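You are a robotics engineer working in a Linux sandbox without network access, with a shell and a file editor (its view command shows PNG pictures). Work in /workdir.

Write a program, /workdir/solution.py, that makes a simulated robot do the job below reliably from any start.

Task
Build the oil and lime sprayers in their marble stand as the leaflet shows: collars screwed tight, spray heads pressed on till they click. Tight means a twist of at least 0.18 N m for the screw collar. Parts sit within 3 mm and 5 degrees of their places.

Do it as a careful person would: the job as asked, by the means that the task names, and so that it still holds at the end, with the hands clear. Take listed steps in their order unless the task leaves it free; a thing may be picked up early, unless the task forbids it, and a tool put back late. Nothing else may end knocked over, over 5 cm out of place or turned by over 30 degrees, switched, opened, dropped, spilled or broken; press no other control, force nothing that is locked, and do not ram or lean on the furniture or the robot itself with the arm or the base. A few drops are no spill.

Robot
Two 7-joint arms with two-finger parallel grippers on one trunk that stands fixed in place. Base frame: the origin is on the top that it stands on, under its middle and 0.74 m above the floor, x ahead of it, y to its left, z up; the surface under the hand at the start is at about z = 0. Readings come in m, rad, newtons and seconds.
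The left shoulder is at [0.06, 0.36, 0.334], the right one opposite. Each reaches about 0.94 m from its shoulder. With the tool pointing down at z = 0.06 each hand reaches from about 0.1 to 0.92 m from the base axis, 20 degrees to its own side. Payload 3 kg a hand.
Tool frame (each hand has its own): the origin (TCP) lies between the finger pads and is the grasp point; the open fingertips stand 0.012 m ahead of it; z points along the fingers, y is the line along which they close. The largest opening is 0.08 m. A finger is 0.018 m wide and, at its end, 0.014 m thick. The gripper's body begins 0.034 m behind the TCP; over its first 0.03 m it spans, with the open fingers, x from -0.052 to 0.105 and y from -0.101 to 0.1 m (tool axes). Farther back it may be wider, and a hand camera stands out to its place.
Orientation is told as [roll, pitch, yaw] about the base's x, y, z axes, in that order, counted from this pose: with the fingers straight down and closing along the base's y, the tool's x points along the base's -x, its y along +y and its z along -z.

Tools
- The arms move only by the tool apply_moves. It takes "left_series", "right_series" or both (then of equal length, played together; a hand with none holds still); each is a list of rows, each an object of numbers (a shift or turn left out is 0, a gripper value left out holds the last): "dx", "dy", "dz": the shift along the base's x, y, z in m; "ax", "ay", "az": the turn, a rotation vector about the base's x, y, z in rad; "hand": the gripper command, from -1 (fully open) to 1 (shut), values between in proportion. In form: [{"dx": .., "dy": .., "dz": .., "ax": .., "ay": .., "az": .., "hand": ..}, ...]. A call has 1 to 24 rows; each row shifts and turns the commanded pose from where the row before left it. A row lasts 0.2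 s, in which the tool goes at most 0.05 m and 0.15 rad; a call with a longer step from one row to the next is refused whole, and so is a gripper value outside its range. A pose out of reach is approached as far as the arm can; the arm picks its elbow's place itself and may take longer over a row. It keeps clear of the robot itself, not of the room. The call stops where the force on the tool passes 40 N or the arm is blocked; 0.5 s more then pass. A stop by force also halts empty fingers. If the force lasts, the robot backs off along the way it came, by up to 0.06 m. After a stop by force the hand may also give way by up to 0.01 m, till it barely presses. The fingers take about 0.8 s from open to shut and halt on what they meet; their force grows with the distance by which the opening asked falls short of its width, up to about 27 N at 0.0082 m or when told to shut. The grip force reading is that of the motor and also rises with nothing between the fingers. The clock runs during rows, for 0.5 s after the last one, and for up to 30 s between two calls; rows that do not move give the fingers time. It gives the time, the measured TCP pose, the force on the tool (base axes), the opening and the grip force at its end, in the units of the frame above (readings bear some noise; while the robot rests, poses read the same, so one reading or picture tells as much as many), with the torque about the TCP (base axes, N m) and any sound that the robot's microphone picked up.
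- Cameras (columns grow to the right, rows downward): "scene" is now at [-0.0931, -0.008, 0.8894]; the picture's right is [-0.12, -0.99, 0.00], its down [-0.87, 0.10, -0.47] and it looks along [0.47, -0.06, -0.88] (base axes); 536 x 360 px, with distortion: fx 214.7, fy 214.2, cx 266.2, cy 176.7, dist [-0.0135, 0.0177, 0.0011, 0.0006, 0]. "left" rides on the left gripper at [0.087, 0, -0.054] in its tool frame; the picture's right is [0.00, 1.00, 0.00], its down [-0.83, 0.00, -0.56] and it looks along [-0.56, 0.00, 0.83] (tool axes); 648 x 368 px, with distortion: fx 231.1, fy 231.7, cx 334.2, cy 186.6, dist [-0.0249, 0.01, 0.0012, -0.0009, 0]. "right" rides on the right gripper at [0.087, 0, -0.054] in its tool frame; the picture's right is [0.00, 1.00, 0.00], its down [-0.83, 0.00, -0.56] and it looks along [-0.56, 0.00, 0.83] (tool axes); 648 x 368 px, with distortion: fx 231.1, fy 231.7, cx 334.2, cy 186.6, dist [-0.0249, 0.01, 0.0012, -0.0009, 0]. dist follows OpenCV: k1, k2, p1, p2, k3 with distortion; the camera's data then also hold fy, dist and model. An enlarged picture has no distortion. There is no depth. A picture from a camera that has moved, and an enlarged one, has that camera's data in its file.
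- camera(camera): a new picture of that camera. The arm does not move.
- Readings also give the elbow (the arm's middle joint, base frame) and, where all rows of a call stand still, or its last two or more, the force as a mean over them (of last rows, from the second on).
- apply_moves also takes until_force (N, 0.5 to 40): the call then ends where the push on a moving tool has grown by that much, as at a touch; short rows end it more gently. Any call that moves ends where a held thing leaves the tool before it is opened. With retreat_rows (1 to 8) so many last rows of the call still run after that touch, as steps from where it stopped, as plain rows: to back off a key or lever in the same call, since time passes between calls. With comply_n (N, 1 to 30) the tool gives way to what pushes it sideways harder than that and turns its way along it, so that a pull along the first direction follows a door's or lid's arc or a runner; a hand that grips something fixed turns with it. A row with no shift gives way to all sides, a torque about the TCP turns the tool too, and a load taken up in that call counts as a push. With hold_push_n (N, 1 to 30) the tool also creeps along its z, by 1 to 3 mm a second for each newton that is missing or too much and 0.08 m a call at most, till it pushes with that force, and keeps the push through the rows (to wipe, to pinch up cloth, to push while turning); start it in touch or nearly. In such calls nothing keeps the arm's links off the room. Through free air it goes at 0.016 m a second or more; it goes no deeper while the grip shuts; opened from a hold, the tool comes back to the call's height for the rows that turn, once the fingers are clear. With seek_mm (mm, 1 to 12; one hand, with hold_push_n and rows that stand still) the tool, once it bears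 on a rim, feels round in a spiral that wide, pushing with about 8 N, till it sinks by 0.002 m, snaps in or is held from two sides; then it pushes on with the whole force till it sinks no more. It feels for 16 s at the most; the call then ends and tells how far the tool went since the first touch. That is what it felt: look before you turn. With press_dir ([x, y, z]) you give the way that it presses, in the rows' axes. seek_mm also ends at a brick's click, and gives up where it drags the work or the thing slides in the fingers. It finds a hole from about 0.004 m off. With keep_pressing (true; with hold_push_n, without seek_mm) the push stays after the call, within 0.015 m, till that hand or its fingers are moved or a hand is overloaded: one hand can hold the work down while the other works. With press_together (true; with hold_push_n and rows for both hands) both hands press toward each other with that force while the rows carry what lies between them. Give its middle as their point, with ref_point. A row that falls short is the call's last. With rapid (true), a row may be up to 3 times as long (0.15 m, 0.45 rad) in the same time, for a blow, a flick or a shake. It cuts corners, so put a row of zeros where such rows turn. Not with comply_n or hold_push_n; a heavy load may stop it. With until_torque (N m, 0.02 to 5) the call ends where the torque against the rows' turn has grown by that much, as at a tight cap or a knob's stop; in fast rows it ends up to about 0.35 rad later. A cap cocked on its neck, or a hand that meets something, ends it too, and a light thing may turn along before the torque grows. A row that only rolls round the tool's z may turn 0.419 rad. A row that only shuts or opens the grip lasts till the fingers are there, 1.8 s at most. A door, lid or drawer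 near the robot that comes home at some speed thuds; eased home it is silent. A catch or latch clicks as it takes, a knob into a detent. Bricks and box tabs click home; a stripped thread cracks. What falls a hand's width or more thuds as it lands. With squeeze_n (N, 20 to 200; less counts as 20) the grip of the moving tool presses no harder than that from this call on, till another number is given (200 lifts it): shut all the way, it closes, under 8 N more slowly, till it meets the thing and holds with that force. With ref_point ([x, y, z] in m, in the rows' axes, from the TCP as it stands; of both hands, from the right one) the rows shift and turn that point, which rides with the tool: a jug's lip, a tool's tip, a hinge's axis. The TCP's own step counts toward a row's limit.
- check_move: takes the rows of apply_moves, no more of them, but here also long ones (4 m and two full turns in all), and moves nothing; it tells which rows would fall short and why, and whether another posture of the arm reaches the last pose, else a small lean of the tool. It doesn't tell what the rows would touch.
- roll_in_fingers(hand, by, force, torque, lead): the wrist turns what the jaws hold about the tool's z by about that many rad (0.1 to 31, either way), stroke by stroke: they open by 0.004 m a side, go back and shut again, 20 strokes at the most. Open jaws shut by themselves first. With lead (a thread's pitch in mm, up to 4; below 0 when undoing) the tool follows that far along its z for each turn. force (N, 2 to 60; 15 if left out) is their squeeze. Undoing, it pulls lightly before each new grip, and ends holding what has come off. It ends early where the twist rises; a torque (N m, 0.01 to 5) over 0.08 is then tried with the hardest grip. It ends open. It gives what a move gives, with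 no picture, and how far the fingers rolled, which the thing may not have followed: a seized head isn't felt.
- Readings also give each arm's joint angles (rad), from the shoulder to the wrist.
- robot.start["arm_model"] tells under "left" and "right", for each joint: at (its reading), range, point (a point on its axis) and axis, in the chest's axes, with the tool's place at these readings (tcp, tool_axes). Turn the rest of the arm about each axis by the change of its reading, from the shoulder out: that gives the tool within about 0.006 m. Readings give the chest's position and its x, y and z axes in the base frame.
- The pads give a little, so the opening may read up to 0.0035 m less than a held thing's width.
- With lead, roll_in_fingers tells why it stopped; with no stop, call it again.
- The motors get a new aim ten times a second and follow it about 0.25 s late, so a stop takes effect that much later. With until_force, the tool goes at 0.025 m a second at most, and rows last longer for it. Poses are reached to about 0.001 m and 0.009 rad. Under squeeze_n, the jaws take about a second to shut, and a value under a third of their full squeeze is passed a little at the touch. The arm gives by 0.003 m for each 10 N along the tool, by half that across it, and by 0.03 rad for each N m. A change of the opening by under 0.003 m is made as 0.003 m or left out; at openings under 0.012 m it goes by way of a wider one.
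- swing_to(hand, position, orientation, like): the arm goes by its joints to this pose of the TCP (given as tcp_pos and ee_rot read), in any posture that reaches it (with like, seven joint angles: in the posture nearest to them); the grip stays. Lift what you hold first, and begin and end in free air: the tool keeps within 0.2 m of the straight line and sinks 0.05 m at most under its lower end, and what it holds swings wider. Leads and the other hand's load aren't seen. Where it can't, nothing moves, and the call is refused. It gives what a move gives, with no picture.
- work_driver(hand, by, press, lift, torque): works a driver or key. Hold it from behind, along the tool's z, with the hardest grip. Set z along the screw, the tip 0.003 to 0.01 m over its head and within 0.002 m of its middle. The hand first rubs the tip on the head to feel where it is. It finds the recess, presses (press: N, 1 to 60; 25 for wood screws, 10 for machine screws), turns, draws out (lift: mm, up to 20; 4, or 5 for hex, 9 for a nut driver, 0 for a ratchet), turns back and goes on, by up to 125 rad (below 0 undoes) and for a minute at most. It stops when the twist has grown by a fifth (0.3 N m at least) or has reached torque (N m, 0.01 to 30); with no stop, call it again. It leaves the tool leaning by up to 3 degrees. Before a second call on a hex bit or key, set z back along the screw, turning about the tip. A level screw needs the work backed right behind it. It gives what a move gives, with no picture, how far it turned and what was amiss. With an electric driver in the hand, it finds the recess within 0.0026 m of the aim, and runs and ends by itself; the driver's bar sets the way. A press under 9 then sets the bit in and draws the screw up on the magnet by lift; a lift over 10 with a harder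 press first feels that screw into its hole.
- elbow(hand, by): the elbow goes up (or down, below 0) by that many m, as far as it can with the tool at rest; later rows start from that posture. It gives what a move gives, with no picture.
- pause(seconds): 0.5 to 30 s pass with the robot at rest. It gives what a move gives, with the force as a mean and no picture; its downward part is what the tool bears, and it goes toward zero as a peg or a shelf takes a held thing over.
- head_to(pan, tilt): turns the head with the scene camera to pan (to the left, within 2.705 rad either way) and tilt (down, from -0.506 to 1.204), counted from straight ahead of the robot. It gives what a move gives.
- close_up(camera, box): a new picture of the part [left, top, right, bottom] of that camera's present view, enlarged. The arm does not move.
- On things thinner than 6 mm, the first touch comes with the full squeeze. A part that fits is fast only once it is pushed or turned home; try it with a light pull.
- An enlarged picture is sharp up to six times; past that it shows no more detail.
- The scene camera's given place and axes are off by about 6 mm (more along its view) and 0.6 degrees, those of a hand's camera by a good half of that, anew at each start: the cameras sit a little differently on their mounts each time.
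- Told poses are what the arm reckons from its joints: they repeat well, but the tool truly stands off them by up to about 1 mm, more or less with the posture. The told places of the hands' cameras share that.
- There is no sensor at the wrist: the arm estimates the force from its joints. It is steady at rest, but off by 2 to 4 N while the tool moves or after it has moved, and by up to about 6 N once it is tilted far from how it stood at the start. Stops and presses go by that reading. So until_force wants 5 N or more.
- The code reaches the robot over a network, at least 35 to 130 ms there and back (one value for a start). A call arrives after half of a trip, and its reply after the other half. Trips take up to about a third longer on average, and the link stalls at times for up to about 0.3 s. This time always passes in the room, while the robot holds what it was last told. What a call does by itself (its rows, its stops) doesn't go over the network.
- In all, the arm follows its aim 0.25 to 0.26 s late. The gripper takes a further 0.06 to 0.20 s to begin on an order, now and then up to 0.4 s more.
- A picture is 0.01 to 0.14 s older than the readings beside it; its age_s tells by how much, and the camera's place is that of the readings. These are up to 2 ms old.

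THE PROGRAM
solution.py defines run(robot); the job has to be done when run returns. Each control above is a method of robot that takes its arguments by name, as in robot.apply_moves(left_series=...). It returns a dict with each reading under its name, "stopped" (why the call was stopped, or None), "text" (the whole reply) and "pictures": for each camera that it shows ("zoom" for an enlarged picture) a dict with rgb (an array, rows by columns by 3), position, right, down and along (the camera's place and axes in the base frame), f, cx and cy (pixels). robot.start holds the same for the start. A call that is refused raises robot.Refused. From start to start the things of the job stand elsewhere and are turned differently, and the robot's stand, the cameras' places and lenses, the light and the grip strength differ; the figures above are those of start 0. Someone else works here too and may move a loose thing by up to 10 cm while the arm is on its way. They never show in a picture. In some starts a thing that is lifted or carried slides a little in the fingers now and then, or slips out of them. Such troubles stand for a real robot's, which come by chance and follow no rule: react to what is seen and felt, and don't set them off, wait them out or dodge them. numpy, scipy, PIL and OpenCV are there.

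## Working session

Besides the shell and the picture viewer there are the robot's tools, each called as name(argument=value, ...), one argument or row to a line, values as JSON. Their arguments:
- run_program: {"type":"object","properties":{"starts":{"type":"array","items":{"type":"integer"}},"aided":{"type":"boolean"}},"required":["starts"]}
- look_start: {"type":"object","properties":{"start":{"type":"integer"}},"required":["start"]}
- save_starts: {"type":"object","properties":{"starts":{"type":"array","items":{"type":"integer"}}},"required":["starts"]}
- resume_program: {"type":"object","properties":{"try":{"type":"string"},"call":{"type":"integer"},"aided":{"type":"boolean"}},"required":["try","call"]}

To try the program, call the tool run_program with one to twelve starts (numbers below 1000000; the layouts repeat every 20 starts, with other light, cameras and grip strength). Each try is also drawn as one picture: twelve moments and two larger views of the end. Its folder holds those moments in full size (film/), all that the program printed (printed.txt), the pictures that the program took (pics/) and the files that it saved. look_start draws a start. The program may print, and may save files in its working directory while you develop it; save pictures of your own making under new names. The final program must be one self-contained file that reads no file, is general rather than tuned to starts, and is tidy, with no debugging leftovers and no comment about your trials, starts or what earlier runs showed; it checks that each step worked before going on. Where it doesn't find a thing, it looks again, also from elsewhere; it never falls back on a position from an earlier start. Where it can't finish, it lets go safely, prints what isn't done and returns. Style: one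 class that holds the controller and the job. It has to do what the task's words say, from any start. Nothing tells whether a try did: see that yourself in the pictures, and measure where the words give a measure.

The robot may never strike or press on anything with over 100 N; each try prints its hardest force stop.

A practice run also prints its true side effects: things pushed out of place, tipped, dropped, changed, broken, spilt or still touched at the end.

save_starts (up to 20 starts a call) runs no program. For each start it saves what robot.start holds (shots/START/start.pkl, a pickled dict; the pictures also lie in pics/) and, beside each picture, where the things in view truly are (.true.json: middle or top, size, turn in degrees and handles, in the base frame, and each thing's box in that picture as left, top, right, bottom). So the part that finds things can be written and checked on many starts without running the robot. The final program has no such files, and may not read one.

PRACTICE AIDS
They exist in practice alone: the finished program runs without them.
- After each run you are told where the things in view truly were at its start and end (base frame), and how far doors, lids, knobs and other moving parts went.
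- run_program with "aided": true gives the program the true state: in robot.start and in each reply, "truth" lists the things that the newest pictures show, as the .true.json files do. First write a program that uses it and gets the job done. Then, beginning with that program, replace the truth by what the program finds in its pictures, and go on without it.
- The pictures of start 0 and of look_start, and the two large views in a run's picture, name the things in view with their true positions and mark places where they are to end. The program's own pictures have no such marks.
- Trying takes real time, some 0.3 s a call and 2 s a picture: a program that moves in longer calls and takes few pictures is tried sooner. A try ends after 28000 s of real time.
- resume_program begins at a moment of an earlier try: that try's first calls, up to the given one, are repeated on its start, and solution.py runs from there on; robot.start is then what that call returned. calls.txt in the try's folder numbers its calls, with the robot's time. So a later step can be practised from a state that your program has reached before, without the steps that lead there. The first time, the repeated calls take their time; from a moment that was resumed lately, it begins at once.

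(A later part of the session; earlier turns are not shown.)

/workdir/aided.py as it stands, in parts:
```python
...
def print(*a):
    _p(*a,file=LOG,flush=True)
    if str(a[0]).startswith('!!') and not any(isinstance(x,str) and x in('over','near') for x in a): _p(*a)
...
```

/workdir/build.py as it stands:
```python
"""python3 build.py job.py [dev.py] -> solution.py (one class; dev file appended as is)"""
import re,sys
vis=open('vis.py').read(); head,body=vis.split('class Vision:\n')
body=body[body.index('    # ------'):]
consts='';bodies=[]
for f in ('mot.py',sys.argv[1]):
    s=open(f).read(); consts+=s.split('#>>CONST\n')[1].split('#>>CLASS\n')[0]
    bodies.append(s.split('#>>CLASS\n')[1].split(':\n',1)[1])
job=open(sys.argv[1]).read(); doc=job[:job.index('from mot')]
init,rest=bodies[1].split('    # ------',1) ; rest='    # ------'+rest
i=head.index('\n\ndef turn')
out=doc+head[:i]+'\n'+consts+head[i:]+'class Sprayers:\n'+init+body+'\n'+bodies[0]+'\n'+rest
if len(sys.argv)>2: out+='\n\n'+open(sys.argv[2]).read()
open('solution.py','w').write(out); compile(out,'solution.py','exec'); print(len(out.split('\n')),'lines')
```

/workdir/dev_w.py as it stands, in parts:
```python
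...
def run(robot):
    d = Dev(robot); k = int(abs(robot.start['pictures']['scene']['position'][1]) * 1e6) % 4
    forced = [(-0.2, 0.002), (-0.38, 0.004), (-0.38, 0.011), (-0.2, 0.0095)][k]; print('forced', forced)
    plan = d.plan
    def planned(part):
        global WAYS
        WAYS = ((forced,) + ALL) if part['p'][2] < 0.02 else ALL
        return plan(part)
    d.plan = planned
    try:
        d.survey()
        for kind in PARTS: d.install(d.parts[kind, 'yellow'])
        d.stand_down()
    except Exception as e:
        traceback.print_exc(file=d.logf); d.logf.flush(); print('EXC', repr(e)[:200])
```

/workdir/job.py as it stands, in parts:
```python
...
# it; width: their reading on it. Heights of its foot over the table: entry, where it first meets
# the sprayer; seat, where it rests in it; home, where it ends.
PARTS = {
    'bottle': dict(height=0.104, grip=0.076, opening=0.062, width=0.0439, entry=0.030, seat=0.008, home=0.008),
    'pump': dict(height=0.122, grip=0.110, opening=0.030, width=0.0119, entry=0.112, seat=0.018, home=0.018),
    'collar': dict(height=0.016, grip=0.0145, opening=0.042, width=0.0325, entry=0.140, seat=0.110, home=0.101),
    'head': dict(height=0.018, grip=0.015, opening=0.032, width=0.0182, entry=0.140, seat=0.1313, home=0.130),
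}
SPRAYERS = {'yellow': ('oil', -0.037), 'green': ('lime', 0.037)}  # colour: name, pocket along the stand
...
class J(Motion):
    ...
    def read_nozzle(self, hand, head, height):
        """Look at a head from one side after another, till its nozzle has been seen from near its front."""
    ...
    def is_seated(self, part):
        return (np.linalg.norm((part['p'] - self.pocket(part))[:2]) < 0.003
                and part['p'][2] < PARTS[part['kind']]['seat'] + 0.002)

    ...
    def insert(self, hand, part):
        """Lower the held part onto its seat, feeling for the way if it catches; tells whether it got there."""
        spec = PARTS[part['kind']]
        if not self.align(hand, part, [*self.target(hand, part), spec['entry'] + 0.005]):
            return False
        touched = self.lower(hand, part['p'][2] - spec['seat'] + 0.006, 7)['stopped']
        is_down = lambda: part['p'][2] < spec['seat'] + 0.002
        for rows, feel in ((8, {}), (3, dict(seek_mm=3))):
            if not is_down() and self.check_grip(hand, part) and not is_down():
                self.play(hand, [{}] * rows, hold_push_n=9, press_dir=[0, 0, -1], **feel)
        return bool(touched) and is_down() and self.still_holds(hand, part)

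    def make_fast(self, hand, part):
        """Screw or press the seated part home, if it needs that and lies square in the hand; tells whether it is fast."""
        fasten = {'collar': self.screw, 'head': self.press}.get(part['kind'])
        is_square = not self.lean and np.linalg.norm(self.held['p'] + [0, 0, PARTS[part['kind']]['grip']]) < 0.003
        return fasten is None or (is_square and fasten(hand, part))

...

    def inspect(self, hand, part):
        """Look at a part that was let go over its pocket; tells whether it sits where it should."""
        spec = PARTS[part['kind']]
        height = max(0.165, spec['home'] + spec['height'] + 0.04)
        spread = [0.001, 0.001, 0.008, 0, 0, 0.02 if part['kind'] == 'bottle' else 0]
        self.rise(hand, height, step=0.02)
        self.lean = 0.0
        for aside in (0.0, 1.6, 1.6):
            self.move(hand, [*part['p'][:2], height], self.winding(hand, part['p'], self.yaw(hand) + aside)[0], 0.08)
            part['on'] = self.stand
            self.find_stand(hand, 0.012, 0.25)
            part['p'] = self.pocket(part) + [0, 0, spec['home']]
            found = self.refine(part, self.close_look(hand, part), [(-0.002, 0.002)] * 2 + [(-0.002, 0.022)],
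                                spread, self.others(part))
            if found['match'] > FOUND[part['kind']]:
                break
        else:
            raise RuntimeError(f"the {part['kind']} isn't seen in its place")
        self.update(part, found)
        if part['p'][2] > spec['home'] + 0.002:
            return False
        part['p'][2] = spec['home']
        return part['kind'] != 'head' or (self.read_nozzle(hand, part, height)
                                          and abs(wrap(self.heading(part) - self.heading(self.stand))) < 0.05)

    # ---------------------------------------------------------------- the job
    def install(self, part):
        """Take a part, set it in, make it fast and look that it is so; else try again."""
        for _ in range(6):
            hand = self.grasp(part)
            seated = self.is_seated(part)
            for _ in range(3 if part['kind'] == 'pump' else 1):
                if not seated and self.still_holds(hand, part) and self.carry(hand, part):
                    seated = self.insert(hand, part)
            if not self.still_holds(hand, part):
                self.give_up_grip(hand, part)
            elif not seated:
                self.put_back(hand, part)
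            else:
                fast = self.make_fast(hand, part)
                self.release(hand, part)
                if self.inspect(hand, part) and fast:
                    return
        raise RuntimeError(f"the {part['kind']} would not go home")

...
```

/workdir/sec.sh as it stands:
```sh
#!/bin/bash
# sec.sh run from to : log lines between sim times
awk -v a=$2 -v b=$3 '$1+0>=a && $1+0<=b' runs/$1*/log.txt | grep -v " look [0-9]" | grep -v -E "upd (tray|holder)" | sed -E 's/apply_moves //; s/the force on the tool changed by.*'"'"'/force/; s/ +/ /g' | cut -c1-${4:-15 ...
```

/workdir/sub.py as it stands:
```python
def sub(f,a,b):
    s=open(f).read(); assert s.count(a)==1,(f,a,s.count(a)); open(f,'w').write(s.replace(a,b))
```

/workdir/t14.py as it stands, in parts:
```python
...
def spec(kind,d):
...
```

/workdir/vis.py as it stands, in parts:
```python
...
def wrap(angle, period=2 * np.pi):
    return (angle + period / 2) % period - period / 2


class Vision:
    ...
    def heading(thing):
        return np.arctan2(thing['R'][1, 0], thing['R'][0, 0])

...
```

run_program(
  starts=[60,62,63,66,68,71],
  aided=true,
)

```text
start 60: the program ran to its end; ended at 371 s after 222 calls; force stops 0; side effects: none; picture: runs/031_start60/film.png
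truly, at the start (base frame, m): marble stand middle [0.35, -0.095, 0.015], turned -141.0 degrees; oil sprayer bottle middle [0.365, 0.17, 0.056], turned -90.0 degrees; spray pump middle [0.358, -0.26, 0.074], turned -81.0 degrees; lime juice bottle middle [0.365, 0.08, 0.056], turned -90.0 degrees; spray pump middle [0.369, -0.331, 0.074], turned -81.0 degrees; screw collar middle [0.269, -0.27, 0.012], turned -81.0 degrees; yellow spray head middle [0.277, 0.085, 0.013], turned -90.0 degrees; screw collar middle [0.281, -0.349, 0.012], turned -81.0 degrees; green spray head middle [0.277, 0.165, 0.013], turned -90.0 degrees; orange napkin middle [0.464, -0.525, 0.019], its own corners [[0.527, -0.49, 0.018], [0.559, -0.611, 0.021], [0.444, -0.645, 0.001], [0.387, -0.42, 0.001]], 38% lying open; sprayer leaflet middle [0.566, -0.146, 0.133], turned -87.0 degrees; pump holder middle [0.364, -0.295, 0.056], turned -81.0 degrees; black tray middle [0.319, -0.302, 0.007], turned -81.0 degrees; grey tray middle [0.325, 0.125, 0.007], turned -90.0 degrees
truly, at the end (base frame, m): marble stand middle [0.348, -0.094, 0.015], turned -144.0 degrees; oil sprayer bottle middle [0.378, -0.072, 0.06], turned -53.0 degrees; spray pump middle [0.378, -0.073, 0.079], turned -51.0 degrees; lime juice bottle middle [0.365, 0.08, 0.056], turned -90.0 degrees; spray pump middle [0.369, -0.331, 0.074], turned -81.0 degrees; screw collar middle [0.378, -0.072, 0.109], turned 154.0 degrees; yellow spray head middle [0.378, -0.073, 0.139], turned -144.0 degrees; screw collar middle [0.281, -0.349, 0.012], turned -81.0 degrees; green spray head middle [0.277, 0.165, 0.013], turned -90.0 degrees
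forced (-0.2, 0.002)
190 collar make_fast; 194 collar inspect; 337 head make_fast;

start 62: the program ran to its end; ended at 383 s after 220 calls; force stops 0; side effects: none; picture: runs/031_start62/film.png
truly, at the start (base frame, m): marble stand middle [0.293, 0.024, 0.015], turned -7.0 degrees; oil sprayer bottle middle [0.351, 0.253, 0.056], turned -81.0 degrees; spray pump middle [0.365, -0.167, 0.074], turned -92.0 degrees; lime juice bottle middle [0.365, 0.164, 0.056], turned -81.0 degrees; spray pump middle [0.363, -0.239, 0.074], turned -92.0 degrees; screw collar middle [0.275, -0.161, 0.012], turned -92.0 degrees; yellow spray head middle [0.277, 0.155, 0.013], turned -81.0 degrees; screw collar middle [0.273, -0.241, 0.012], turned -92.0 degrees; green spray head middle [0.265, 0.234, 0.013], turned -81.0 degrees; pump holder middle [0.364, -0.203, 0.056], turned -92.0 degrees; sprayer leaflet middle [0.577, -0.003, 0.133], turned -93.0 degrees; black tray middle [0.319, -0.202, 0.007], turned -92.0 degrees; orange napkin middle [0.464, -0.425, 0.019], its own corners [[0.526, -0.39, 0.018], [0.559, -0.511, 0.021], [0.444, -0.545, 0.001], [0.387, -0.32, 0.001]], 38% lying open; grey tray middle [0.318, 0.203, 0.007], turned -81.0 degrees
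truly, at the end (base frame, m): marble stand middle [0.293, 0.024, 0.015], turned -7.0 degrees; oil sprayer bottle middle [0.256, 0.029, 0.06], turned -97.0 degrees; spray pump middle [0.256, 0.029, 0.079], turned -101.0 degrees; lime juice bottle middle [0.365, 0.164, 0.056], turned -81.0 degrees; spray pump middle [0.363, -0.239, 0.074], turned -92.0 degrees; screw collar middle [0.256, 0.029, 0.109], turned -73.0 degrees; yellow spray head middle [0.256, 0.029, 0.139], turned -8.0 degrees; screw collar middle [0.273, -0.241, 0.012], turned -92.0 degrees; green spray head middle [0.265, 0.234, 0.013], turned -81.0 degrees
forced (-0.2, 0.002)
185 collar make_fast; 188 collar inspect; 332 head make_fast;

start 63: the program ran to its end; ended at 400 s after 223 calls; force stops 0; side effects: none; picture: runs/031_start63/film.png
truly, at the start (base frame, m): marble stand middle [0.327, -0.002, 0.015], turned -156.0 degrees; oil sprayer bottle middle [0.365, 0.238, 0.056], turned -95.0 degrees; spray pump middle [0.36, -0.162, 0.074], turned -83.0 degrees; lime juice bottle middle [0.357, 0.148, 0.056], turned -95.0 degrees; spray pump middle [0.369, -0.233, 0.074], turned -83.0 degrees; screw collar middle [0.27, -0.169, 0.012], turned -83.0 degrees; yellow spray head middle [0.27, 0.16, 0.013], turned -95.0 degrees; screw collar middle [0.28, -0.248, 0.012], turned -83.0 degrees; green spray head middle [0.277, 0.24, 0.013], turned -95.0 degrees; sprayer leaflet middle [0.559, -0.058, 0.133], turned -94.0 degrees; pump holder middle [0.364, -0.198, 0.056], turned -83.0 degrees; grey tray middle [0.321, 0.196, 0.007], turned -95.0 degrees; black tray middle [0.319, -0.203, 0.007], turned -83.0 degrees; orange napkin middle [0.464, -0.425, 0.019],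 its own corners [[0.526, -0.39, 0.018], [0.559, -0.511, 0.021], [0.444, -0.545, 0.001], [0.387, -0.32, 0.001]], 38% lying open
truly, at the end (base frame, m): marble stand middle [0.323, 0.0, 0.015], turned -165.0 degrees; oil sprayer bottle middle [0.359, 0.01, 0.06], turned -74.0 degrees; spray pump middle [0.359, 0.01, 0.079], turned -72.0 degrees; lime juice bottle middle [0.357, 0.148, 0.056], turned -95.0 degrees; spray pump middle [0.369, -0.233, 0.074], turned -83.0 degrees; screw collar middle [0.359, 0.01, 0.109], turned 134.0 degrees; yellow spray head middle [0.359, 0.01, 0.139], turned -164.0 degrees; screw collar middle [0.28, -0.248, 0.012], turned -83.0 degrees; green spray head middle [0.277, 0.24, 0.013], turned -95.0 degrees
forced (-0.2, 0.002)
199 collar make_fast; 202 collar inspect; 364 head make_fast;

start 66: the program ran to its end; ended at 382 s after 220 calls; force stops 0; side effects: none; picture: runs/031_start66/film.png
truly, at the start (base frame, m): marble stand middle [0.345, 0.11, 0.015], turned -14.0 degrees; oil sprayer bottle middle [0.365, 0.32, 0.056], turned -90.0 degrees; spray pump middle [0.371, -0.116, 0.074], turned -89.0 degrees; lime juice bottle middle [0.365, 0.23, 0.056], turned -90.0 degrees; spray pump middle [0.373, -0.188, 0.074], turned -89.0 degrees; screw collar middle [0.281, -0.114, 0.012], turned -89.0 degrees; yellow spray head middle [0.277, 0.235, 0.013], turned -90.0 degrees; screw collar middle [0.283, -0.194, 0.012], turned -89.0 degrees; green spray head middle [0.277, 0.315, 0.013], turned -90.0 degrees; sprayer leaflet middle [0.563, 0.118, 0.133], turned -86.0 degrees; grey tray middle [0.325, 0.275, 0.007], turned -90.0 degrees; pump holder middle [0.372, -0.152, 0.056], turned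 -89.0 degrees; black tray middle [0.327, -0.153, 0.007], turned -89.0 degrees; orange napkin middle [0.464, -0.375, 0.019], its own corners [[0.526, -0.34, 0.018], [0.559, -0.461, 0.021], [0.444, -0.495, 0.001], [0.387, -0.27, 0.001]], 38% lying open
truly, at the end (base frame, m): marble stand middle [0.344, 0.107, 0.015], turned -21.0 degrees; oil sprayer bottle middle [0.31, 0.12, 0.06], turned -110.0 degrees; spray pump middle [0.31, 0.12, 0.079], turned -104.0 degrees; lime juice bottle middle [0.365, 0.23, 0.056], turned -90.0 degrees; spray pump middle [0.373, -0.188, 0.074], turned -89.0 degrees; screw collar middle [0.281, -0.114, 0.012], turned -89.0 degrees; yellow spray head middle [0.31, 0.12, 0.139], turned -21.0 degrees; screw collar middle [0.31, 0.12, 0.109], turned -154.0 degrees; green spray head middle [0.277, 0.315, 0.013], turned -90.0 degrees
forced (-0.2, 0.002)
192 collar make_fast; 196 collar inspect; 345 head make_fast;

start 68: the program ran to its end; ended at 384 s after 248 calls; force stops 0; side effects: none; picture: runs/031_start68/film.png
truly, at the start (base frame, m): marble stand middle [0.352, 0.016, 0.015], turned -74.0 degrees; oil sprayer bottle middle [0.365, 0.27, 0.056], turned -90.0 degrees; spray pump middle [0.372, -0.152, 0.074], turned -91.0 degrees; lime juice bottle middle [0.365, 0.18, 0.056], turned -90.0 degrees; spray pump middle [0.37, -0.224, 0.074], turned -91.0 degrees; screw collar middle [0.282, -0.145, 0.012], turned -91.0 degrees; yellow spray head middle [0.277, 0.185, 0.013], turned -90.0 degrees; screw collar middle [0.28, -0.225, 0.012], turned -91.0 degrees; green spray head middle [0.277, 0.265, 0.013], turned -90.0 degrees; sprayer leaflet middle [0.574, 0.094, 0.133], turned -87.0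 degrees; pump holder middle [0.371, -0.188, 0.056], turned -91.0 degrees; orange napkin middle [0.464, -0.425, 0.019], its own corners [[0.526, -0.39, 0.018], [0.559, -0.511, 0.021], [0.444, -0.545, 0.001], [0.387, -0.32, 0.001]], 38% lying open; black tray middle [0.326, -0.186, 0.007], turned -91.0 degrees; grey tray middle [0.325, 0.225, 0.007], turned -90.0 degrees
truly, at the end (base frame, m): marble stand middle [0.348, 0.016, 0.015], turned -79.0 degrees; oil sprayer bottle middle [0.341, 0.052, 0.06], turned -79.0 degrees; spray pump middle [0.372, -0.151, 0.074], turned -91.0 degrees; lime juice bottle middle [0.365, 0.18, 0.056], turned -90.0 degrees; spray pump middle [0.34, 0.053, 0.079], turned -91.0 degrees; screw collar middle [0.341, 0.052, 0.109], turned -145.0 degrees; yellow spray head middle [0.34, 0.053, 0.139], turned -80.0 degrees; screw collar middle [0.28, -0.225, 0.012], turned -91.0 degrees; green spray head middle [0.277, 0.265, 0.013], turned -90.0 degrees
forced (-0.2, 0.002)
84 bottle check_grip; 84 bottle carry; 190 collar make_fast; 193 collar inspect; 319 head look_round; 346 head make_fast;

start 71: the program ran to its end; ended at 393 s after 247 calls; force stops 1, the hardest at 43 N; side effects: none; picture: runs/031_start71/film.png
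truly, at the start (base frame, m): marble stand middle [0.355, 0.049, 0.015], turned -19.0 degrees; oil sprayer bottle middle [0.365, 0.27, 0.056], turned -90.0 degrees; spray pump middle [0.366, -0.169, 0.074], turned -91.0 degrees; lime juice bottle middle [0.365, 0.18, 0.056], turned -90.0 degrees; spray pump middle [0.365, -0.241, 0.074], turned -91.0 degrees; screw collar middle [0.276, -0.163, 0.012], turned -91.0 degrees; yellow spray head middle [0.277, 0.185, 0.013], turned -90.0 degrees; screw collar middle [0.275, -0.243, 0.012], turned -91.0 degrees; green spray head middle [0.277, 0.265, 0.013], turned -90.0 degrees; sprayer leaflet middle [0.577, 0.005, 0.133], turned -96.0 degrees; pump holder middle [0.365, -0.205, 0.056], turned -91.0 degrees; orange napkin middle [0.464, -0.425, 0.019], its own corners [[0.526, -0.39, 0.018], [0.559, -0.511, 0.021], [0.444, -0.545, 0.001], [0.387, -0.32, 0.001]], 38% lying open; grey tray middle [0.325, 0.225, 0.007], turned -90.0 degrees; black tray middle [0.32, -0.204, 0.007], turned -91.0 degrees
truly, at the end (base frame, m): marble stand middle [0.353, 0.046, 0.015], turned -27.0 degrees; oil sprayer bottle middle [0.32, 0.064, 0.06], turned -117.0 degrees; spray pump middle [0.32, 0.064, 0.079], turned -116.0 degrees; lime juice bottle middle [0.365, 0.18, 0.056], turned -90.0 degrees; spray pump middle [0.365, -0.241, 0.074], turned -91.0 degrees; screw collar middle [0.32, 0.064, 0.109], turned -89.0 degrees; yellow spray head middle [0.32, 0.064, 0.139], turned -27.0 degrees; screw collar middle [0.275, -0.243, 0.012], turned -91.0 degrees; green spray head middle [0.277, 0.265, 0.013], turned -90.0 degrees
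forced (-0.2, 0.002)
198 collar make_fast; 202 collar inspect; 337 head make_fast; 342 head inspect; 364 head inspect;
```

```bash
cd /workdir && ./sec.sh 031_start71 318 395 175 | grep -v "upd stand\|upd bottle\|upd collar\|plan "
```

```text
 322.9 grasp held [ -4. 0.1 -16.4] w 18.1
 325.9 check_grip True head/y at [277.6 185.6 170.7] -90deg m0.84 ERR [0.6 0.6 0.7] 0.0 held [ -4.2 0.2 -15.9] w 18.1
 329.3 check_grip True head/y at [320.5 62.3 170.1] -27deg m0.93 ERR [0.5 1.3 0.1] 0.1 held [ -4.2 -0.4 -16. ] w 18.1
 329.3 carry True 
 330.7 upd pump/y at [320.7 64.6 18. ] -27deg m0.53 ERR [0.7 0.6 0. ] 
 337.2 msg ['stopped in row 8 (right hand): force] F [1.8 0.7 0.3]
 337.2 insert True foot [320.6 64.4 131.8]
 337.2 !! make_fast False 
 341.0 upd head/y at [320.4 65.3 132. ] -27deg m0.82 ERR [0.4 1.3 1. ] -4.1
 342.5 upd head/y at [321. 66.5 130. ] -27deg m0.76 ERR [ 1. 2.5 -1. ] -4.1
 342.5 read_nozzle True head/y at [321. 66.5 130. ] -23deg m0.76 ERR [ 1. 2.5 -1. ] 0.4
 342.5 !! inspect False head/y at [321. 66.5 130. ] -23deg m0.76 ERR [ 1. 2.5 -1. ] 0.4
 345.0 look_round True 
 346.5 upd head/y at [320.7 66.4 130. ] -23deg m0.76 ERR [ 0.7 2.4 -1. ] 0.5
 346.5 read_nozzle True head/y at [320.7 66.4 130. ] -23deg m0.76 ERR [ 0.7 2.4 -1. ] 0.5
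 350.2 upd head/y at [320.6 66.1 130. ] -23deg m0.75 ERR [ 0.6 2.1 -1. ] 0.5
 354.8 grasp held [ -0.4 0.7 -15.5] w 18.1
 358.4 msg ['heard: snap'] F [-0.6 -3.3 21.3]
 358.4 press True foot [321. 68.4 128.7]
 358.4 make_fast True 
 361.7 SHORT right [321.5 68.5 188. ] [321.3 66. 178.4] () 1.09
 362.7 upd head/y at [320.1 65.1 130.9] -27deg m0.82 ERR [0.1 1.1 0.9] 2.8
 364.2 upd head/y at [320.2 65.6 130. ] -27deg m0.82 ERR [0.2 1.6 0. ] 2.8
 364.2 read_nozzle True head/y at [320.2 65.6 130. ] -31deg m0.82 ERR [0.2 1.6 0. ] -0.7
 364.2 !! inspect False head/y at [320.2 65.6 130. ] -31deg m0.82 ERR [0.2 1.6 0. ] -0.7
 367.2 look_round True 
 368.7 upd head/y at [320.5 65.4 130. ] -31deg m0.83 ERR [ 0.5 1.4 -0. ] -0.7
 368.7 read_nozzle True head/y at [320.5 65.4 130. ] -30deg m0.83 ERR [ 0.5 1.4 -0. ] -0.2
 372.5 upd head/y at [320.4 65.4 130. ] -30deg m0.87 ERR [ 0.4 1.4 -0. ] -0.2
 380.1 grasp held [ -0.5 -0.7 -15.6] w 18.1
 382.1 press True foot [320.6 65.2 130.1]
 382.1 make_fast True 
 385.9 upd head/y at [320.5 65.3 130.4] -27deg m0.84 ERR [0.5 1.3 0.4] -0.1
 387.4 upd head/y at [320.4 65.4 130. ] -27deg m0.84 ERR [0.4 1.4 0. ] -0.1
 387.4 read_nozzle True head/y at [320.4 65.4 130. ] -28deg m0.84 ERR [0.4 1.4 0. ] -0.6
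 387.4 inspect True head/y at [320.4 65.4 130. ] -28deg m0.84 ERR [0.4 1.4 0. ] -0.6
 393.0 park right 0.68 0.00
```

```bash
cd /workdir && awk '$1+0>=350 && $1+0<=363' runs/031_start71/log.txt | cut -c1-200; grep -h "msg" runs/031_start71/log.txt | cut -c1-170 | head -20; grep -h "press True" runs/03[01]*/log.txt | awk '{print $NF}' | tr '\n' ' '
```

```text
 350.2   look 054_graspC_head
 350.2  upd head/y at [320.6  66.1 130. ] -23deg m0.75 ERR [ 0.6  2.1 -1. ] 0.5
 354.8 grasp   held [ -0.4   0.7 -15.5] w 18.1
 358.4   msg apply_moves ['heard: snap'] F [-0.6 -3.3 21.3]
 358.4  press True foot [321.   68.4 128.7]
 358.4 make_fast True 
 361.7  SHORT right [321.5  68.5 188. ] [321.3  66.  178.4] () 1.09
 362.7  look 055_inspect_head
 362.7  upd stand/- at [353.7  46.6   0. ] -27deg m0.71 ERR [0.7 0.6 0. ] -0.2
 362.7   look 056_inspectC_head
 362.7  upd head/y at [320.1  65.1 130.9] -27deg m0.82 ERR [0.1 1.1 0.9] 2.8
  95.2  msg apply_moves ['stopped in row 13 (right hand): the force on the tool changed by as much as'] F [ 1.8  0.5 -3.1]
 133.6  msg apply_moves ['stopped in row 17 (right hand): the force on the tool changed by as much as'] F [ 2.  -1.  -0.2]
 178.6  msg apply_moves ['stopped in row 14 (left hand): the force on the tool changed by as much as '] F [ 1.6 -2.5 -0.5]
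 198.3  msg apply_moves ['the left tool went since the first touch: [0.0, 0.004, -0.0078]', 'stopped in row 3 (left hand): the force on the tool passed its limit at 43 ']
 291.1   msg roll_in_fingers ['fingers rolled: 18.553', 'strokes: 8', 'stopped: the twist at the wrist rose to the torque asked for'] F [1.8 0.1 0. ]
 337.2  msg apply_moves ['stopped in row 8 (right hand): the force on the tool changed by as much as '] F [1.8 0.7 0.3]
 358.4   msg apply_moves ['heard: snap'] F [-0.6 -3.3 21.3]
130.3] 130.2] ] ] 127.2] 127.9] 130.4] 130.5] 130.4] ] 130.3] 130.1] 130.2] 130.1] 130.2] 129.8] 128.7] 129.6] 130.5] 130.4] 128.4] 127.3] 128.7] 128.9] 128.8] 128.7] 130.1] 
```

```bash
cd /workdir && awk '$1+0>=155 && $1+0<=203' runs/031_start71/log.txt | grep -v "upd tray\|upd holder" | cut -c1-210; for s in 60 62 63 66 68; do grep -A12 "==== collar" runs/031_start$s/log.txt >/dev/null; awk '/==== collar/{f=1} f&&/msg apply|insert/{print} /make_fast/{if(f)exit}' runs/031_start$s/log.txt | cut -c1-130; done
```

```text
 156.1   look 028_graspC_collar
 156.1  upd collar/y at [ 276.7 -162.2    4. ] 0deg m0.83 ERR [0.7 0.8 0. ] 
 163.4 grasp   held [ -3.4   0.  -15.6] w 32.5
 166.5    look 029_check_gripC_collar
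 166.5  check_grip True collar/y at [ 276.5 -161.2  171.5] -0deg m0.70 ERR [-0.5  1.8  0.5]  held [ -3.8   0.8 -14.9] w 32.5
 169.6  look 030_carry_collar
 169.6  upd stand/- at [355.6  49.4  -0. ] -19deg m0.79 ERR [ 0.6  0.4 -0. ] -0.2
 169.6    look 031_check_gripC_collar
 169.6  check_grip True collar/y at [319.5  62.3 170.9] 21deg m0.64 ERR [-0.5  1.3  0.9]  held [ -3.6   0.5 -14.7] w 32.5
 169.6 carry True 
 171.0   look 032_target_collar
 171.0   upd pump/y at [321.5  60.8  18. ] -19deg m0.59 ERR [ 1.5 -0.2  0. ] 
 178.6  msg apply_moves ['stopped in row 14 (left hand): the force on the tool changed by as much as '] F [ 1.6 -2.5 -0.5]
 178.6    look 033_check_gripC_collar
 178.6  check_grip True collar/y at [321.   60.3 116.2] 21deg m0.64 ERR [0.  1.3 2.2]  TILT 6 held [ -3.6   0.5 -14.7] w 32.4
 181.0    look 034_check_gripC_collar
 181.0  check_grip True collar/y at [321.   60.8 115.2] 21deg m0.64 ERR [0.  0.8 3.2]  TILT 7 held [ -3.6   0.5 -14.7] w 32.3
 198.3  msg apply_moves ['the left tool went since the first touch: [0.0, 0.004, -0.0078]', 'stopped in row 3 (left hand): the force on the tool passed its limit at 43 '] F [ 0.1  1.5 10.1]
 198.3 insert True foot [322.   63.8 106.4]
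 198.3 !! make_fast False 
 202.3  look 035_inspect_collar
 202.3  upd stand/- at [355.5  50.8  -0. ] -20deg m0.71 ERR [ 1.5 -0.2 -0. ] -0.2
 202.3   look 036_inspectC_collar
 202.3  upd collar/y at [321.1  64.2 109.8] 21deg m0.80 ERR [ 1.1  0.2 -0.2] 
 202.3 !! inspect False collar/y at [321.1  64.2 109.8] 21deg m0.80 ERR [ 1.1  0.2 -0.2] 
 202.3  plan left -0.33 lean 0.00 h 0.0145
 187.9  msg apply_moves ['stopped in row 14 (left hand): the force on the tool changed by as much as '] F [-0.6  1.6  1. ]
 190.2 insert True foot [378.2 -72.8 110.5]
 184.6  msg apply_moves ['stopped in row 16 (left hand): the force on the tool changed by as much as '] F [-1.8 -0.1 -1.3]
 184.6 insert True foot [255.1  30.4 110.6]
 198.9  msg apply_moves ['stopped in row 16 (left hand): the force on the tool changed by as much as '] F [-1.1  0.1  3.7]
 198.9 insert True foot [359.5   9.7 110.3]
 181.6  msg apply_moves ['stopped in row 13 (left hand): the force on the tool changed by as much as '] F [ 0.5 -0.8  1.2]
 192.3  msg apply_moves ['the left tool went since the first touch: [-0.003, 0.0024, -0.0069]', 'stopped in row 3 (left hand): it 
 192.3 insert True foot [307.9 121.7 110.5]
 190.0  msg apply_moves ['stopped in row 16 (left hand): the force on the tool changed by as much as '] F [1.2 0.3 0.4]
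 190.0 insert True foot [341.1  51.  111. ]
```

```bash
cd /workdir && python3 - <<'EOF'
from sub import sub
sub('job.py','''# the sprayer; seat, where it rests in it; home, where it ends.
PARTS = {
    'bottle': dict(height=0.104, grip=0.076, opening=0.062, width=0.0439, entry=0.030, seat=0.008, home=0.008),
    'pump': dict(height=0.122, grip=0.110, opening=0.030, width=0.0119, entry=0.112, seat=0.018, home=0.018),
    'collar': dict(height=0.016, grip=0.0145, opening=0.042, width=0.0325, entry=0.140, seat=0.110, home=0.101),
    'head': dict(height=0.018, grip=0.015, opening=0.032, width=0.0182, entry=0.140, seat=0.1313, home=0.130),
}''','''# the sprayer; guided, from where it finds its own way; seat, where it rests; home, where it ends.
PARTS = {
    'bottle': dict(height=0.104, grip=0.076, opening=0.062, width=0.0439,
                   entry=0.030, guided=0.013, seat=0.008, home=0.008),
    'pump': dict(height=0.122, grip=0.110, opening=0.030, width=0.0119,
                 entry=0.112, guided=0.023, seat=0.018, home=0.018),
    'collar': dict(height=0.016, grip=0.0145, opening=0.042, width=0.0325,
                   entry=0.140, guided=0.118, seat=0.110, home=0.101),
    'head': dict(height=0.018, grip=0.015, opening=0.032, width=0.0182,
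                 entry=0.140, guided=0.1333, seat=0.1313, home=0.130),
}''')
sub('job.py',"is_down = lambda: part['p'][2] < spec['seat'] + 0.002","is_down = lambda: part['p'][2] < spec['guided']")
sub('job.py','''        """Screw or press the seated part home, if it needs that and lies square in the hand; tells whether it is fast."""''',
'''        """Screw or press a part home, if it needs that, is seated and lies square in the hand; tells if it is fast."""''')
sub('job.py',"return fasten is None or (is_square and fasten(hand, part))","return fasten is None or (is_square and self.is_seated(part) and fasten(hand, part))")
sub('job.py','''    def inspect(self, hand, part):
        """Look at a part that was let go over its pocket; tells whether it sits where it should."""''','''    def inspect(self, hand, part, fast):
        """Look at a part that was let go over its pocket; tells whether it is fast and sits where it should."""''')
sub('job.py','''        if part['p'][2] > spec['home'] + 0.002:
            return False
        part['p'][2] = spec['home']
        return part['kind'] != 'head' or (self.read_nozzle(hand, part, height)
                                          and abs(wrap(self.heading(part) - self.heading(self.stand))) < 0.05)
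''','''        rest = spec['home' if fast else 'seat']
        if abs(part['p'][2] - rest) < 0.002:
            part['p'][2] = rest
        if not fast or part['p'][2] > rest:
            return False
        return part['kind'] != 'head' or (self.read_nozzle(hand, part, height)
                                          and abs(wrap(self.heading(part) - self.heading(self.stand))) < 0.05)
''')
sub('job.py',"if self.inspect(hand, part) and fast:","if self.inspect(hand, part, fast):")
sub('dev_w.py',"k = int(abs(robot.start['pictures']['scene']['position'][1]) * 1e6) % 4","k = 1 + int(round(abs(robot.start['pictures']['scene']['position'][1]) * 1e4)) % 3")
EOF
python3 build.py job.py dev_w.py
```

```text
1233 lines
```

run_program(
  starts=[61,62,65,66,67,70,71],
  aided=true,
)

```text
start 61: the program ran to its end; ended at 401 s after 233 calls; force stops 0; side effects: none; picture: runs/032_start61/film.png
truly, at the start (base frame, m): marble stand middle [0.288, -0.035, 0.015], turned -14.0 degrees; oil sprayer bottle middle [0.365, 0.27, 0.056], turned -90.0 degrees; spray pump middle [0.357, -0.166, 0.074], turned -87.0 degrees; lime juice bottle middle [0.365, 0.18, 0.056], turned -90.0 degrees; spray pump middle [0.36, -0.238, 0.074], turned -87.0 degrees; screw collar middle [0.267, -0.166, 0.012], turned -87.0 degrees; yellow spray head middle [0.277, 0.185, 0.013], turned -90.0 degrees; screw collar middle [0.27, -0.246, 0.012], turned -87.0 degrees; green spray head middle [0.277, 0.265, 0.013], turned -90.0 degrees; sprayer leaflet middle [0.57, -0.005, 0.133], turned -81.0 degrees; orange napkin middle [0.464, -0.425, 0.019], its own corners [[0.526, -0.39, 0.018], [0.559, -0.511, 0.021], [0.444, -0.545, 0.001], [0.387, -0.32, 0.001]],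 38% lying open; pump holder middle [0.358, -0.202, 0.056], turned -87.0 degrees; grey tray middle [0.325, 0.225, 0.007], turned -90.0 degrees; black tray middle [0.313, -0.204, 0.007], turned -87.0 degrees
truly, at the end (base frame, m): marble stand middle [0.287, -0.035, 0.015], turned -16.0 degrees; oil sprayer bottle middle [0.251, -0.025, 0.06], turned -15.0 degrees; spray pump middle [0.251, -0.025, 0.079], turned -98.0 degrees; lime juice bottle middle [0.365, 0.18, 0.056], turned -90.0 degrees; spray pump middle [0.36, -0.238, 0.074], turned -87.0 degrees; screw collar middle [0.251, -0.025, 0.109], turned -73.0 degrees; yellow spray head middle [0.251, -0.025, 0.14], turned -15.0 degrees; screw collar middle [0.27, -0.246, 0.012], turned -87.0 degrees; green spray head middle [0.277, 0.265, 0.013], turned -90.0 degrees
forced (-0.38, 0.004)
198 collar make_fast; 202 collar inspect; 334 head look_round; 366 head make_fast; 370 head inspect;

start 62: the program ran to its end; ended at 390 s after 218 calls; force stops 0; side effects: none; picture: runs/032_start62/film.png
truly, at the start (base frame, m): marble stand middle [0.293, 0.024, 0.015], turned -7.0 degrees; oil sprayer bottle middle [0.351, 0.253, 0.056], turned -81.0 degrees; spray pump middle [0.365, -0.167, 0.074], turned -92.0 degrees; lime juice bottle middle [0.365, 0.164, 0.056], turned -81.0 degrees; spray pump middle [0.363, -0.239, 0.074], turned -92.0 degrees; screw collar middle [0.275, -0.161, 0.012], turned -92.0 degrees; yellow spray head middle [0.277, 0.155, 0.013], turned -81.0 degrees; screw collar middle [0.273, -0.241, 0.012], turned -92.0 degrees; green spray head middle [0.265, 0.234, 0.013], turned -81.0 degrees; pump holder middle [0.364, -0.203, 0.056], turned -92.0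 degrees; sprayer leaflet middle [0.577, -0.003, 0.133], turned -93.0 degrees; black tray middle [0.319, -0.202, 0.007], turned -92.0 degrees; orange napkin middle [0.464, -0.425, 0.019], its own corners [[0.526, -0.39, 0.018], [0.559, -0.511, 0.021], [0.444, -0.545, 0.001], [0.387, -0.32, 0.001]], 38% lying open; grey tray middle [0.318, 0.203, 0.007], turned -81.0 degrees
truly, at the end (base frame, m): marble stand middle [0.293, 0.024, 0.015], turned -8.0 degrees; oil sprayer bottle middle [0.257, 0.029, 0.06], turned -8.0 degrees; spray pump middle [0.257, 0.03, 0.079], turned -98.0 degrees; lime juice bottle middle [0.365, 0.164, 0.056], turned -81.0 degrees; spray pump middle [0.363, -0.239, 0.074], turned -92.0 degrees; screw collar middle [0.257, 0.029, 0.109], turned -67.0 degrees; yellow spray head middle [0.257, 0.03, 0.139], turned -7.0 degrees; screw collar middle [0.273, -0.241, 0.012], turned -92.0 degrees; green spray head middle [0.265, 0.234, 0.013], turned -81.0 degrees
forced (-0.38, 0.004)
192 collar make_fast; 196 collar inspect; 347 head make_fast; 350 head inspect;

start 65: the program ran to its end; ended at 361 s after 222 calls; force stops 0; side effects: none; picture: runs/032_start65/film.png
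truly, at the start (base frame, m): marble stand middle [0.287, -0.013, 0.015], turned 91.0 degrees; oil sprayer bottle middle [0.365, 0.261, 0.056], turned -87.0 degrees; spray pump middle [0.37, -0.169, 0.074], turned -90.0 degrees; lime juice bottle middle [0.369, 0.171, 0.056], turned -87.0 degrees; spray pump middle [0.37, -0.241, 0.074], turned -90.0 degrees; screw collar middle [0.28, -0.165, 0.012], turned -90.0 degrees; yellow spray head middle [0.281, 0.172, 0.013], turned -87.0 degrees; screw collar middle [0.28, -0.245, 0.012], turned -90.0 degrees; green spray head middle [0.277, 0.252, 0.013], turned -87.0 degrees; orange napkin middle [0.464, -0.425, 0.019], its own corners [[0.526, -0.39, 0.018], [0.559, -0.511, 0.021], [0.444, -0.545, 0.001], [0.387, -0.32, 0.001]], 38% lying open; pump holder middle [0.37, -0.205, 0.056], turned -90.0 degrees; sprayer leaflet middle [0.561, -0.001, 0.133], turned -89.0 degrees; black tray middle [0.325, -0.205, 0.007], turned -90.0 degrees
truly, at the end (base frame, m): marble stand middle [0.287, -0.013, 0.015], turned 89.0 degrees; oil sprayer bottle middle [0.287, -0.05, 0.06], turned -89.0 degrees; spray pump middle [0.287, -0.05, 0.079], turned -178.0 degrees; lime juice bottle middle [0.369, 0.171, 0.056], turned -87.0 degrees; spray pump middle [0.37, -0.241, 0.074], turned -90.0 degrees; screw collar middle [0.28, -0.165, 0.012], turned -90.0 degrees; yellow spray head middle [0.287, -0.05, 0.139], turned 91.0 degrees; screw collar middle [0.287, -0.05, 0.109], turned -123.0 degrees; green spray head middle [0.277, 0.252, 0.013], turned -87.0 degrees
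forced (-0.2, 0.0095)
164 collar look_round; 189 collar make_fast; 192 collar inspect; 324 head make_fast; 327 head inspect;

start 66: the program ran to its end; ended at 374 s after 221 calls; force stops 0; side effects: none; picture: runs/032_start66/film.png
truly, at the start (base frame, m): marble stand middle [0.345, 0.11, 0.015], turned -14.0 degrees; oil sprayer bottle middle [0.365, 0.32, 0.056], turned -90.0 degrees; spray pump middle [0.371, -0.116, 0.074], turned -89.0 degrees; lime juice bottle middle [0.365, 0.23, 0.056], turned -90.0 degrees; spray pump middle [0.373, -0.188, 0.074], turned -89.0 degrees; screw collar middle [0.281, -0.114, 0.012], turned -89.0 degrees; yellow spray head middle [0.277, 0.235, 0.013], turned -90.0 degrees; screw collar middle [0.283, -0.194, 0.012], turned -89.0 degrees; green spray head middle [0.277, 0.315, 0.013], turned -90.0 degrees; sprayer leaflet middle [0.563, 0.118, 0.133], turned -86.0 degrees; grey tray middle [0.325, 0.275, 0.007], turned -90.0 degrees; pump holder middle [0.372, -0.152, 0.056], turned -89.0 degrees; black tray middle [0.327, -0.153, 0.007], turned -89.0 degrees; orange napkin middle [0.464, -0.375, 0.019], its own corners [[0.526, -0.34, 0.018], [0.559, -0.461, 0.021], [0.444, -0.495, 0.001], [0.387, -0.27, 0.001]], 38% lying open
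truly, at the end (base frame, m): marble stand middle [0.344, 0.106, 0.015], turned -21.0 degrees; oil sprayer bottle middle [0.309, 0.119, 0.06], turned -20.0 degrees; spray pump middle [0.309, 0.12, 0.079], turned -110.0 degrees; lime juice bottle middle [0.365, 0.23, 0.056], turned -90.0 degrees; spray pump middle [0.373, -0.188, 0.074], turned -89.0 degrees; screw collar middle [0.281, -0.114, 0.012], turned -89.0 degrees; yellow spray head middle [0.309, 0.12, 0.14], turned -21.0 degrees; screw collar middle [0.309, 0.119, 0.109], turned -143.0 degrees; green spray head middle [0.277, 0.315, 0.013], turned -90.0 degrees
forced (-0.38, 0.004)
198 collar make_fast; 202 collar inspect; 342 head make_fast; 346 head inspect;

start 67: the program ran to its end; ended at 355 s after 224 calls; force stops 0; side effects: none; picture: runs/032_start67/film.png
truly, at the start (base frame, m): marble stand middle [0.343, -0.035, 0.015], turned 77.0 degrees; oil sprayer bottle middle [0.365, 0.22, 0.056], turned -90.0 degrees; spray pump middle [0.372, -0.216, 0.074], turned -89.0 degrees; lime juice bottle middle [0.365, 0.13, 0.056], turned -90.0 degrees; spray pump middle [0.372, -0.288, 0.074], turned -89.0 degrees; screw collar middle [0.282, -0.213, 0.012], turned -89.0 degrees; yellow spray head middle [0.277, 0.135, 0.013], turned -90.0 degrees; screw collar middle [0.283, -0.293, 0.012], turned -89.0 degrees; green spray head middle [0.277, 0.215, 0.013], turned -90.0 degrees; sprayer leaflet middle [0.564, -0.048, 0.133], turned -94.0 degrees; grey tray middle [0.325, 0.175, 0.007], turned -90.0 degrees; pump holder middle [0.372, -0.252, 0.056], turned -89.0 degrees; orange napkin middle [0.464, -0.475, 0.019], its own corners [[0.527, -0.44, 0.018], [0.559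, -0.561, 0.021], [0.444, -0.595, 0.001], [0.387, -0.37, 0.001]], 38% lying open; black tray middle [0.327, -0.252, 0.007], turned -89.0 degrees
truly, at the end (base frame, m): marble stand middle [0.35, -0.037, 0.015], turned 65.0 degrees; oil sprayer bottle middle [0.333, -0.07, 0.06], turned -115.0 degrees; spray pump middle [0.333, -0.07, 0.079], turned -20.0 degrees; lime juice bottle middle [0.365, 0.13, 0.056], turned -90.0 degrees; spray pump middle [0.372, -0.288, 0.074], turned -89.0 degrees; screw collar middle [0.333, -0.07, 0.109], turned -116.0 degrees; yellow spray head middle [0.333, -0.07, 0.14], turned 65.0 degrees; screw collar middle [0.283, -0.293, 0.012], turned -89.0 degrees; green spray head middle [0.277, 0.215, 0.013], turned -90.0 degrees
forced (-0.2, 0.0095)
174 collar make_fast; 177 collar inspect; 296 head look_round; 325 head make_fast; 328 head inspect;

start 70: the program ran to its end; ended at 456 s after 250 calls; force stops 0; side effects: none; picture: runs/032_start70/film.png
truly, at the start (base frame, m): marble stand middle [0.297, 0.01, 0.015], turned 136.0 degrees; oil sprayer bottle middle [0.364, 0.261, 0.056], turned -95.0 degrees; spray pump middle [0.371, -0.152, 0.074], turned -92.0 degrees; lime juice bottle middle [0.356, 0.171, 0.056], turned -95.0 degrees; spray pump middle [0.368, -0.224, 0.074], turned -92.0 degrees; screw collar middle [0.281, -0.144, 0.012], turned -92.0 degrees; yellow spray head middle [0.269, 0.183, 0.013], turned -95.0 degrees; screw collar middle [0.278, -0.224, 0.012], turned -92.0 degrees; green spray head middle [0.276, 0.263, 0.013], turned -95.0 degrees; sprayer leaflet middle [0.566, -0.017, 0.133], turned -89.0 degrees; pump holder middle [0.369, -0.188, 0.056], turned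 -92.0 degrees; orange napkin middle [0.464, -0.425, 0.019], its own corners [[0.526, -0.39, 0.018], [0.559, -0.511, 0.021], [0.444, -0.545, 0.001], [0.387, -0.32, 0.001]], 38% lying open; black tray middle [0.324, -0.186, 0.007], turned -92.0 degrees; grey tray middle [0.32, 0.219, 0.007], turned -95.0 degrees
truly, at the end (base frame, m): marble stand middle [0.3, 0.015, 0.015], turned 125.0 degrees; oil sprayer bottle middle [0.321, -0.015, 0.06], turned -55.0 degrees; spray pump middle [0.32, -0.015, 0.079], turned -143.0 degrees; lime juice bottle middle [0.356, 0.171, 0.056], turned -95.0 degrees; spray pump middle [0.368, -0.225, 0.074], turned -92.0 degrees; screw collar middle [0.281, -0.144, 0.012], turned -92.0 degrees; yellow spray head middle [0.32, -0.015, 0.139], turned 123.0 degrees; screw collar middle [0.321, -0.015, 0.109], turned 41.0 degrees; green spray head middle [0.276, 0.263, 0.013], turned -95.0 degrees
forced (-0.2, 0.0095)
183 collar look_round; 214 collar make_fast; 218 collar inspect; 401 head make_fast; 404 head inspect;

start 71: the program ran to its end; ended at 359 s after 209 calls; force stops 0; side effects: none; picture: runs/032_start71/film.png
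truly, at the start (base frame, m): marble stand middle [0.355, 0.049, 0.015], turned -19.0 degrees; oil sprayer bottle middle [0.365, 0.27, 0.056], turned -90.0 degrees; spray pump middle [0.366, -0.169, 0.074], turned -91.0 degrees; lime juice bottle middle [0.365, 0.18, 0.056], turned -90.0 degrees; spray pump middle [0.365, -0.241, 0.074], turned -91.0 degrees; screw collar middle [0.276, -0.163, 0.012], turned -91.0 degrees; yellow spray head middle [0.277, 0.185, 0.013], turned -90.0 degrees; screw collar middle [0.275, -0.243, 0.012], turned -91.0 degrees; green spray head middle [0.277, 0.265, 0.013], turned -90.0 degrees; sprayer leaflet middle [0.577, 0.005, 0.133], turned -96.0 degrees; pump holder middle [0.365, -0.205, 0.056], turned -91.0 degrees; orange napkin middle [0.464, -0.425, 0.019], its own corners [[0.526, -0.39, 0.018], [0.559, -0.511, 0.021], [0.444, -0.545, 0.001], [0.387, -0.32, 0.001]], 38% lying open; grey tray middle [0.325, 0.225, 0.007], turned -90.0 degrees; black tray middle [0.32, -0.204, 0.007], turned -91.0 degrees
truly, at the end (base frame, m): marble stand middle [0.353, 0.045, 0.015], turned -27.0 degrees; oil sprayer bottle middle [0.321, 0.061, 0.06], turned -26.0 degrees; spray pump middle [0.32, 0.062, 0.079], turned -118.0 degrees; lime juice bottle middle [0.365, 0.18, 0.056], turned -90.0 degrees; spray pump middle [0.365, -0.241, 0.074], turned -91.0 degrees; screw collar middle [0.321, 0.061, 0.109], turned -86.0 degrees; yellow spray head middle [0.32, 0.062, 0.139], turned -27.0 degrees; screw collar middle [0.275, -0.243, 0.012], turned -91.0 degrees; green spray head middle [0.277, 0.265, 0.013], turned -90.0 degrees
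forced (-0.38, 0.004)
183 collar make_fast; 187 collar inspect; 326 head make_fast; 330 head inspect;
```

```bash
cd /workdir && for s in 61 66 67; do awk '/==== head/{f=1} f&&/msg|insert|press|inspect/{print}' runs/032_start$s/log.txt | grep -v look | cut -c1-130; echo; done; ls runs/032_start67/film; python3 -c "
from PIL import Image
im=Image.open('runs/032_start67/film.png'); print(im.size); w,h=im.size; im.crop((0,int(h*0.6),w,h)).save('my/m.png')"
```

```text
 365.6  msg apply_moves ['stopped in row 9 (right hand): the force on the tool changed by as much as '] F [0.2 1.9 1.6]
 365.6 insert True foot [250.9 -25.7 131.5]
 366.7 msg apply_moves ['heard: snap'] F [0.1 1.8 0.6]
 369.8 !! inspect False head/y at [250.9 -25.5 131.3] -16deg m0.89 ERR [-0.1 -0.5  0.3] 0.4
 386.2  press True foot [250.8 -25.  131.3]
 392.2 inspect True head/y at [250.9 -24.2 130. ] -15deg m0.81 ERR [-0.1  0.8 -1. ] -0.1

 342.0  msg apply_moves ['stopped in row 8 (right hand): the force on the tool changed by as much as '] F [-0.1  0.2  1.4]
 342.0 insert True foot [309.8 121.5 132.1]
 343.2 msg apply_moves ['heard: snap'] F [0.  0.2 0.6]
 346.2 !! inspect False head/y at [309.1 120.8 131.3] -21deg m0.88 ERR [0.1 0.8 0.3] -0.3
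 362.4  press True foot [309.2 121.2 131.3]
 368.2 inspect True head/y at [309.3 121.7 130. ] -21deg m0.80 ERR [ 0.3  1.7 -1. ] -0.4

 324.6  msg apply_moves ['stopped in row 7 (right hand): the force on the tool changed by as much as '] F [-0.5 -0.8  0. ]
 324.6 insert True foot [333.3 -69.6 131.2]
 325.6 msg apply_moves ['heard: snap'] F [-0.6 -1.1 -0.6]
 327.9 !! inspect False head/y at [333.  -69.2 131.3] 64deg m0.90 ERR [-0.   0.8  0.3] -0.6
 342.5  press True foot [333.  -69.9 131.3]
 348.0 inspect True head/y at [332.1 -69.4 130. ] 65deg m0.89 ERR [-0.9  0.6 -1. ] -0.0

00_0s.png
01_30s.png
02_43s.png
03_62s.png
04_83s.png
05_105s.png
06_118s.png
07_144s.png
08_170s.png
09_284s.png
10_319s.png
11_355s.png
(1280, 1000)
```

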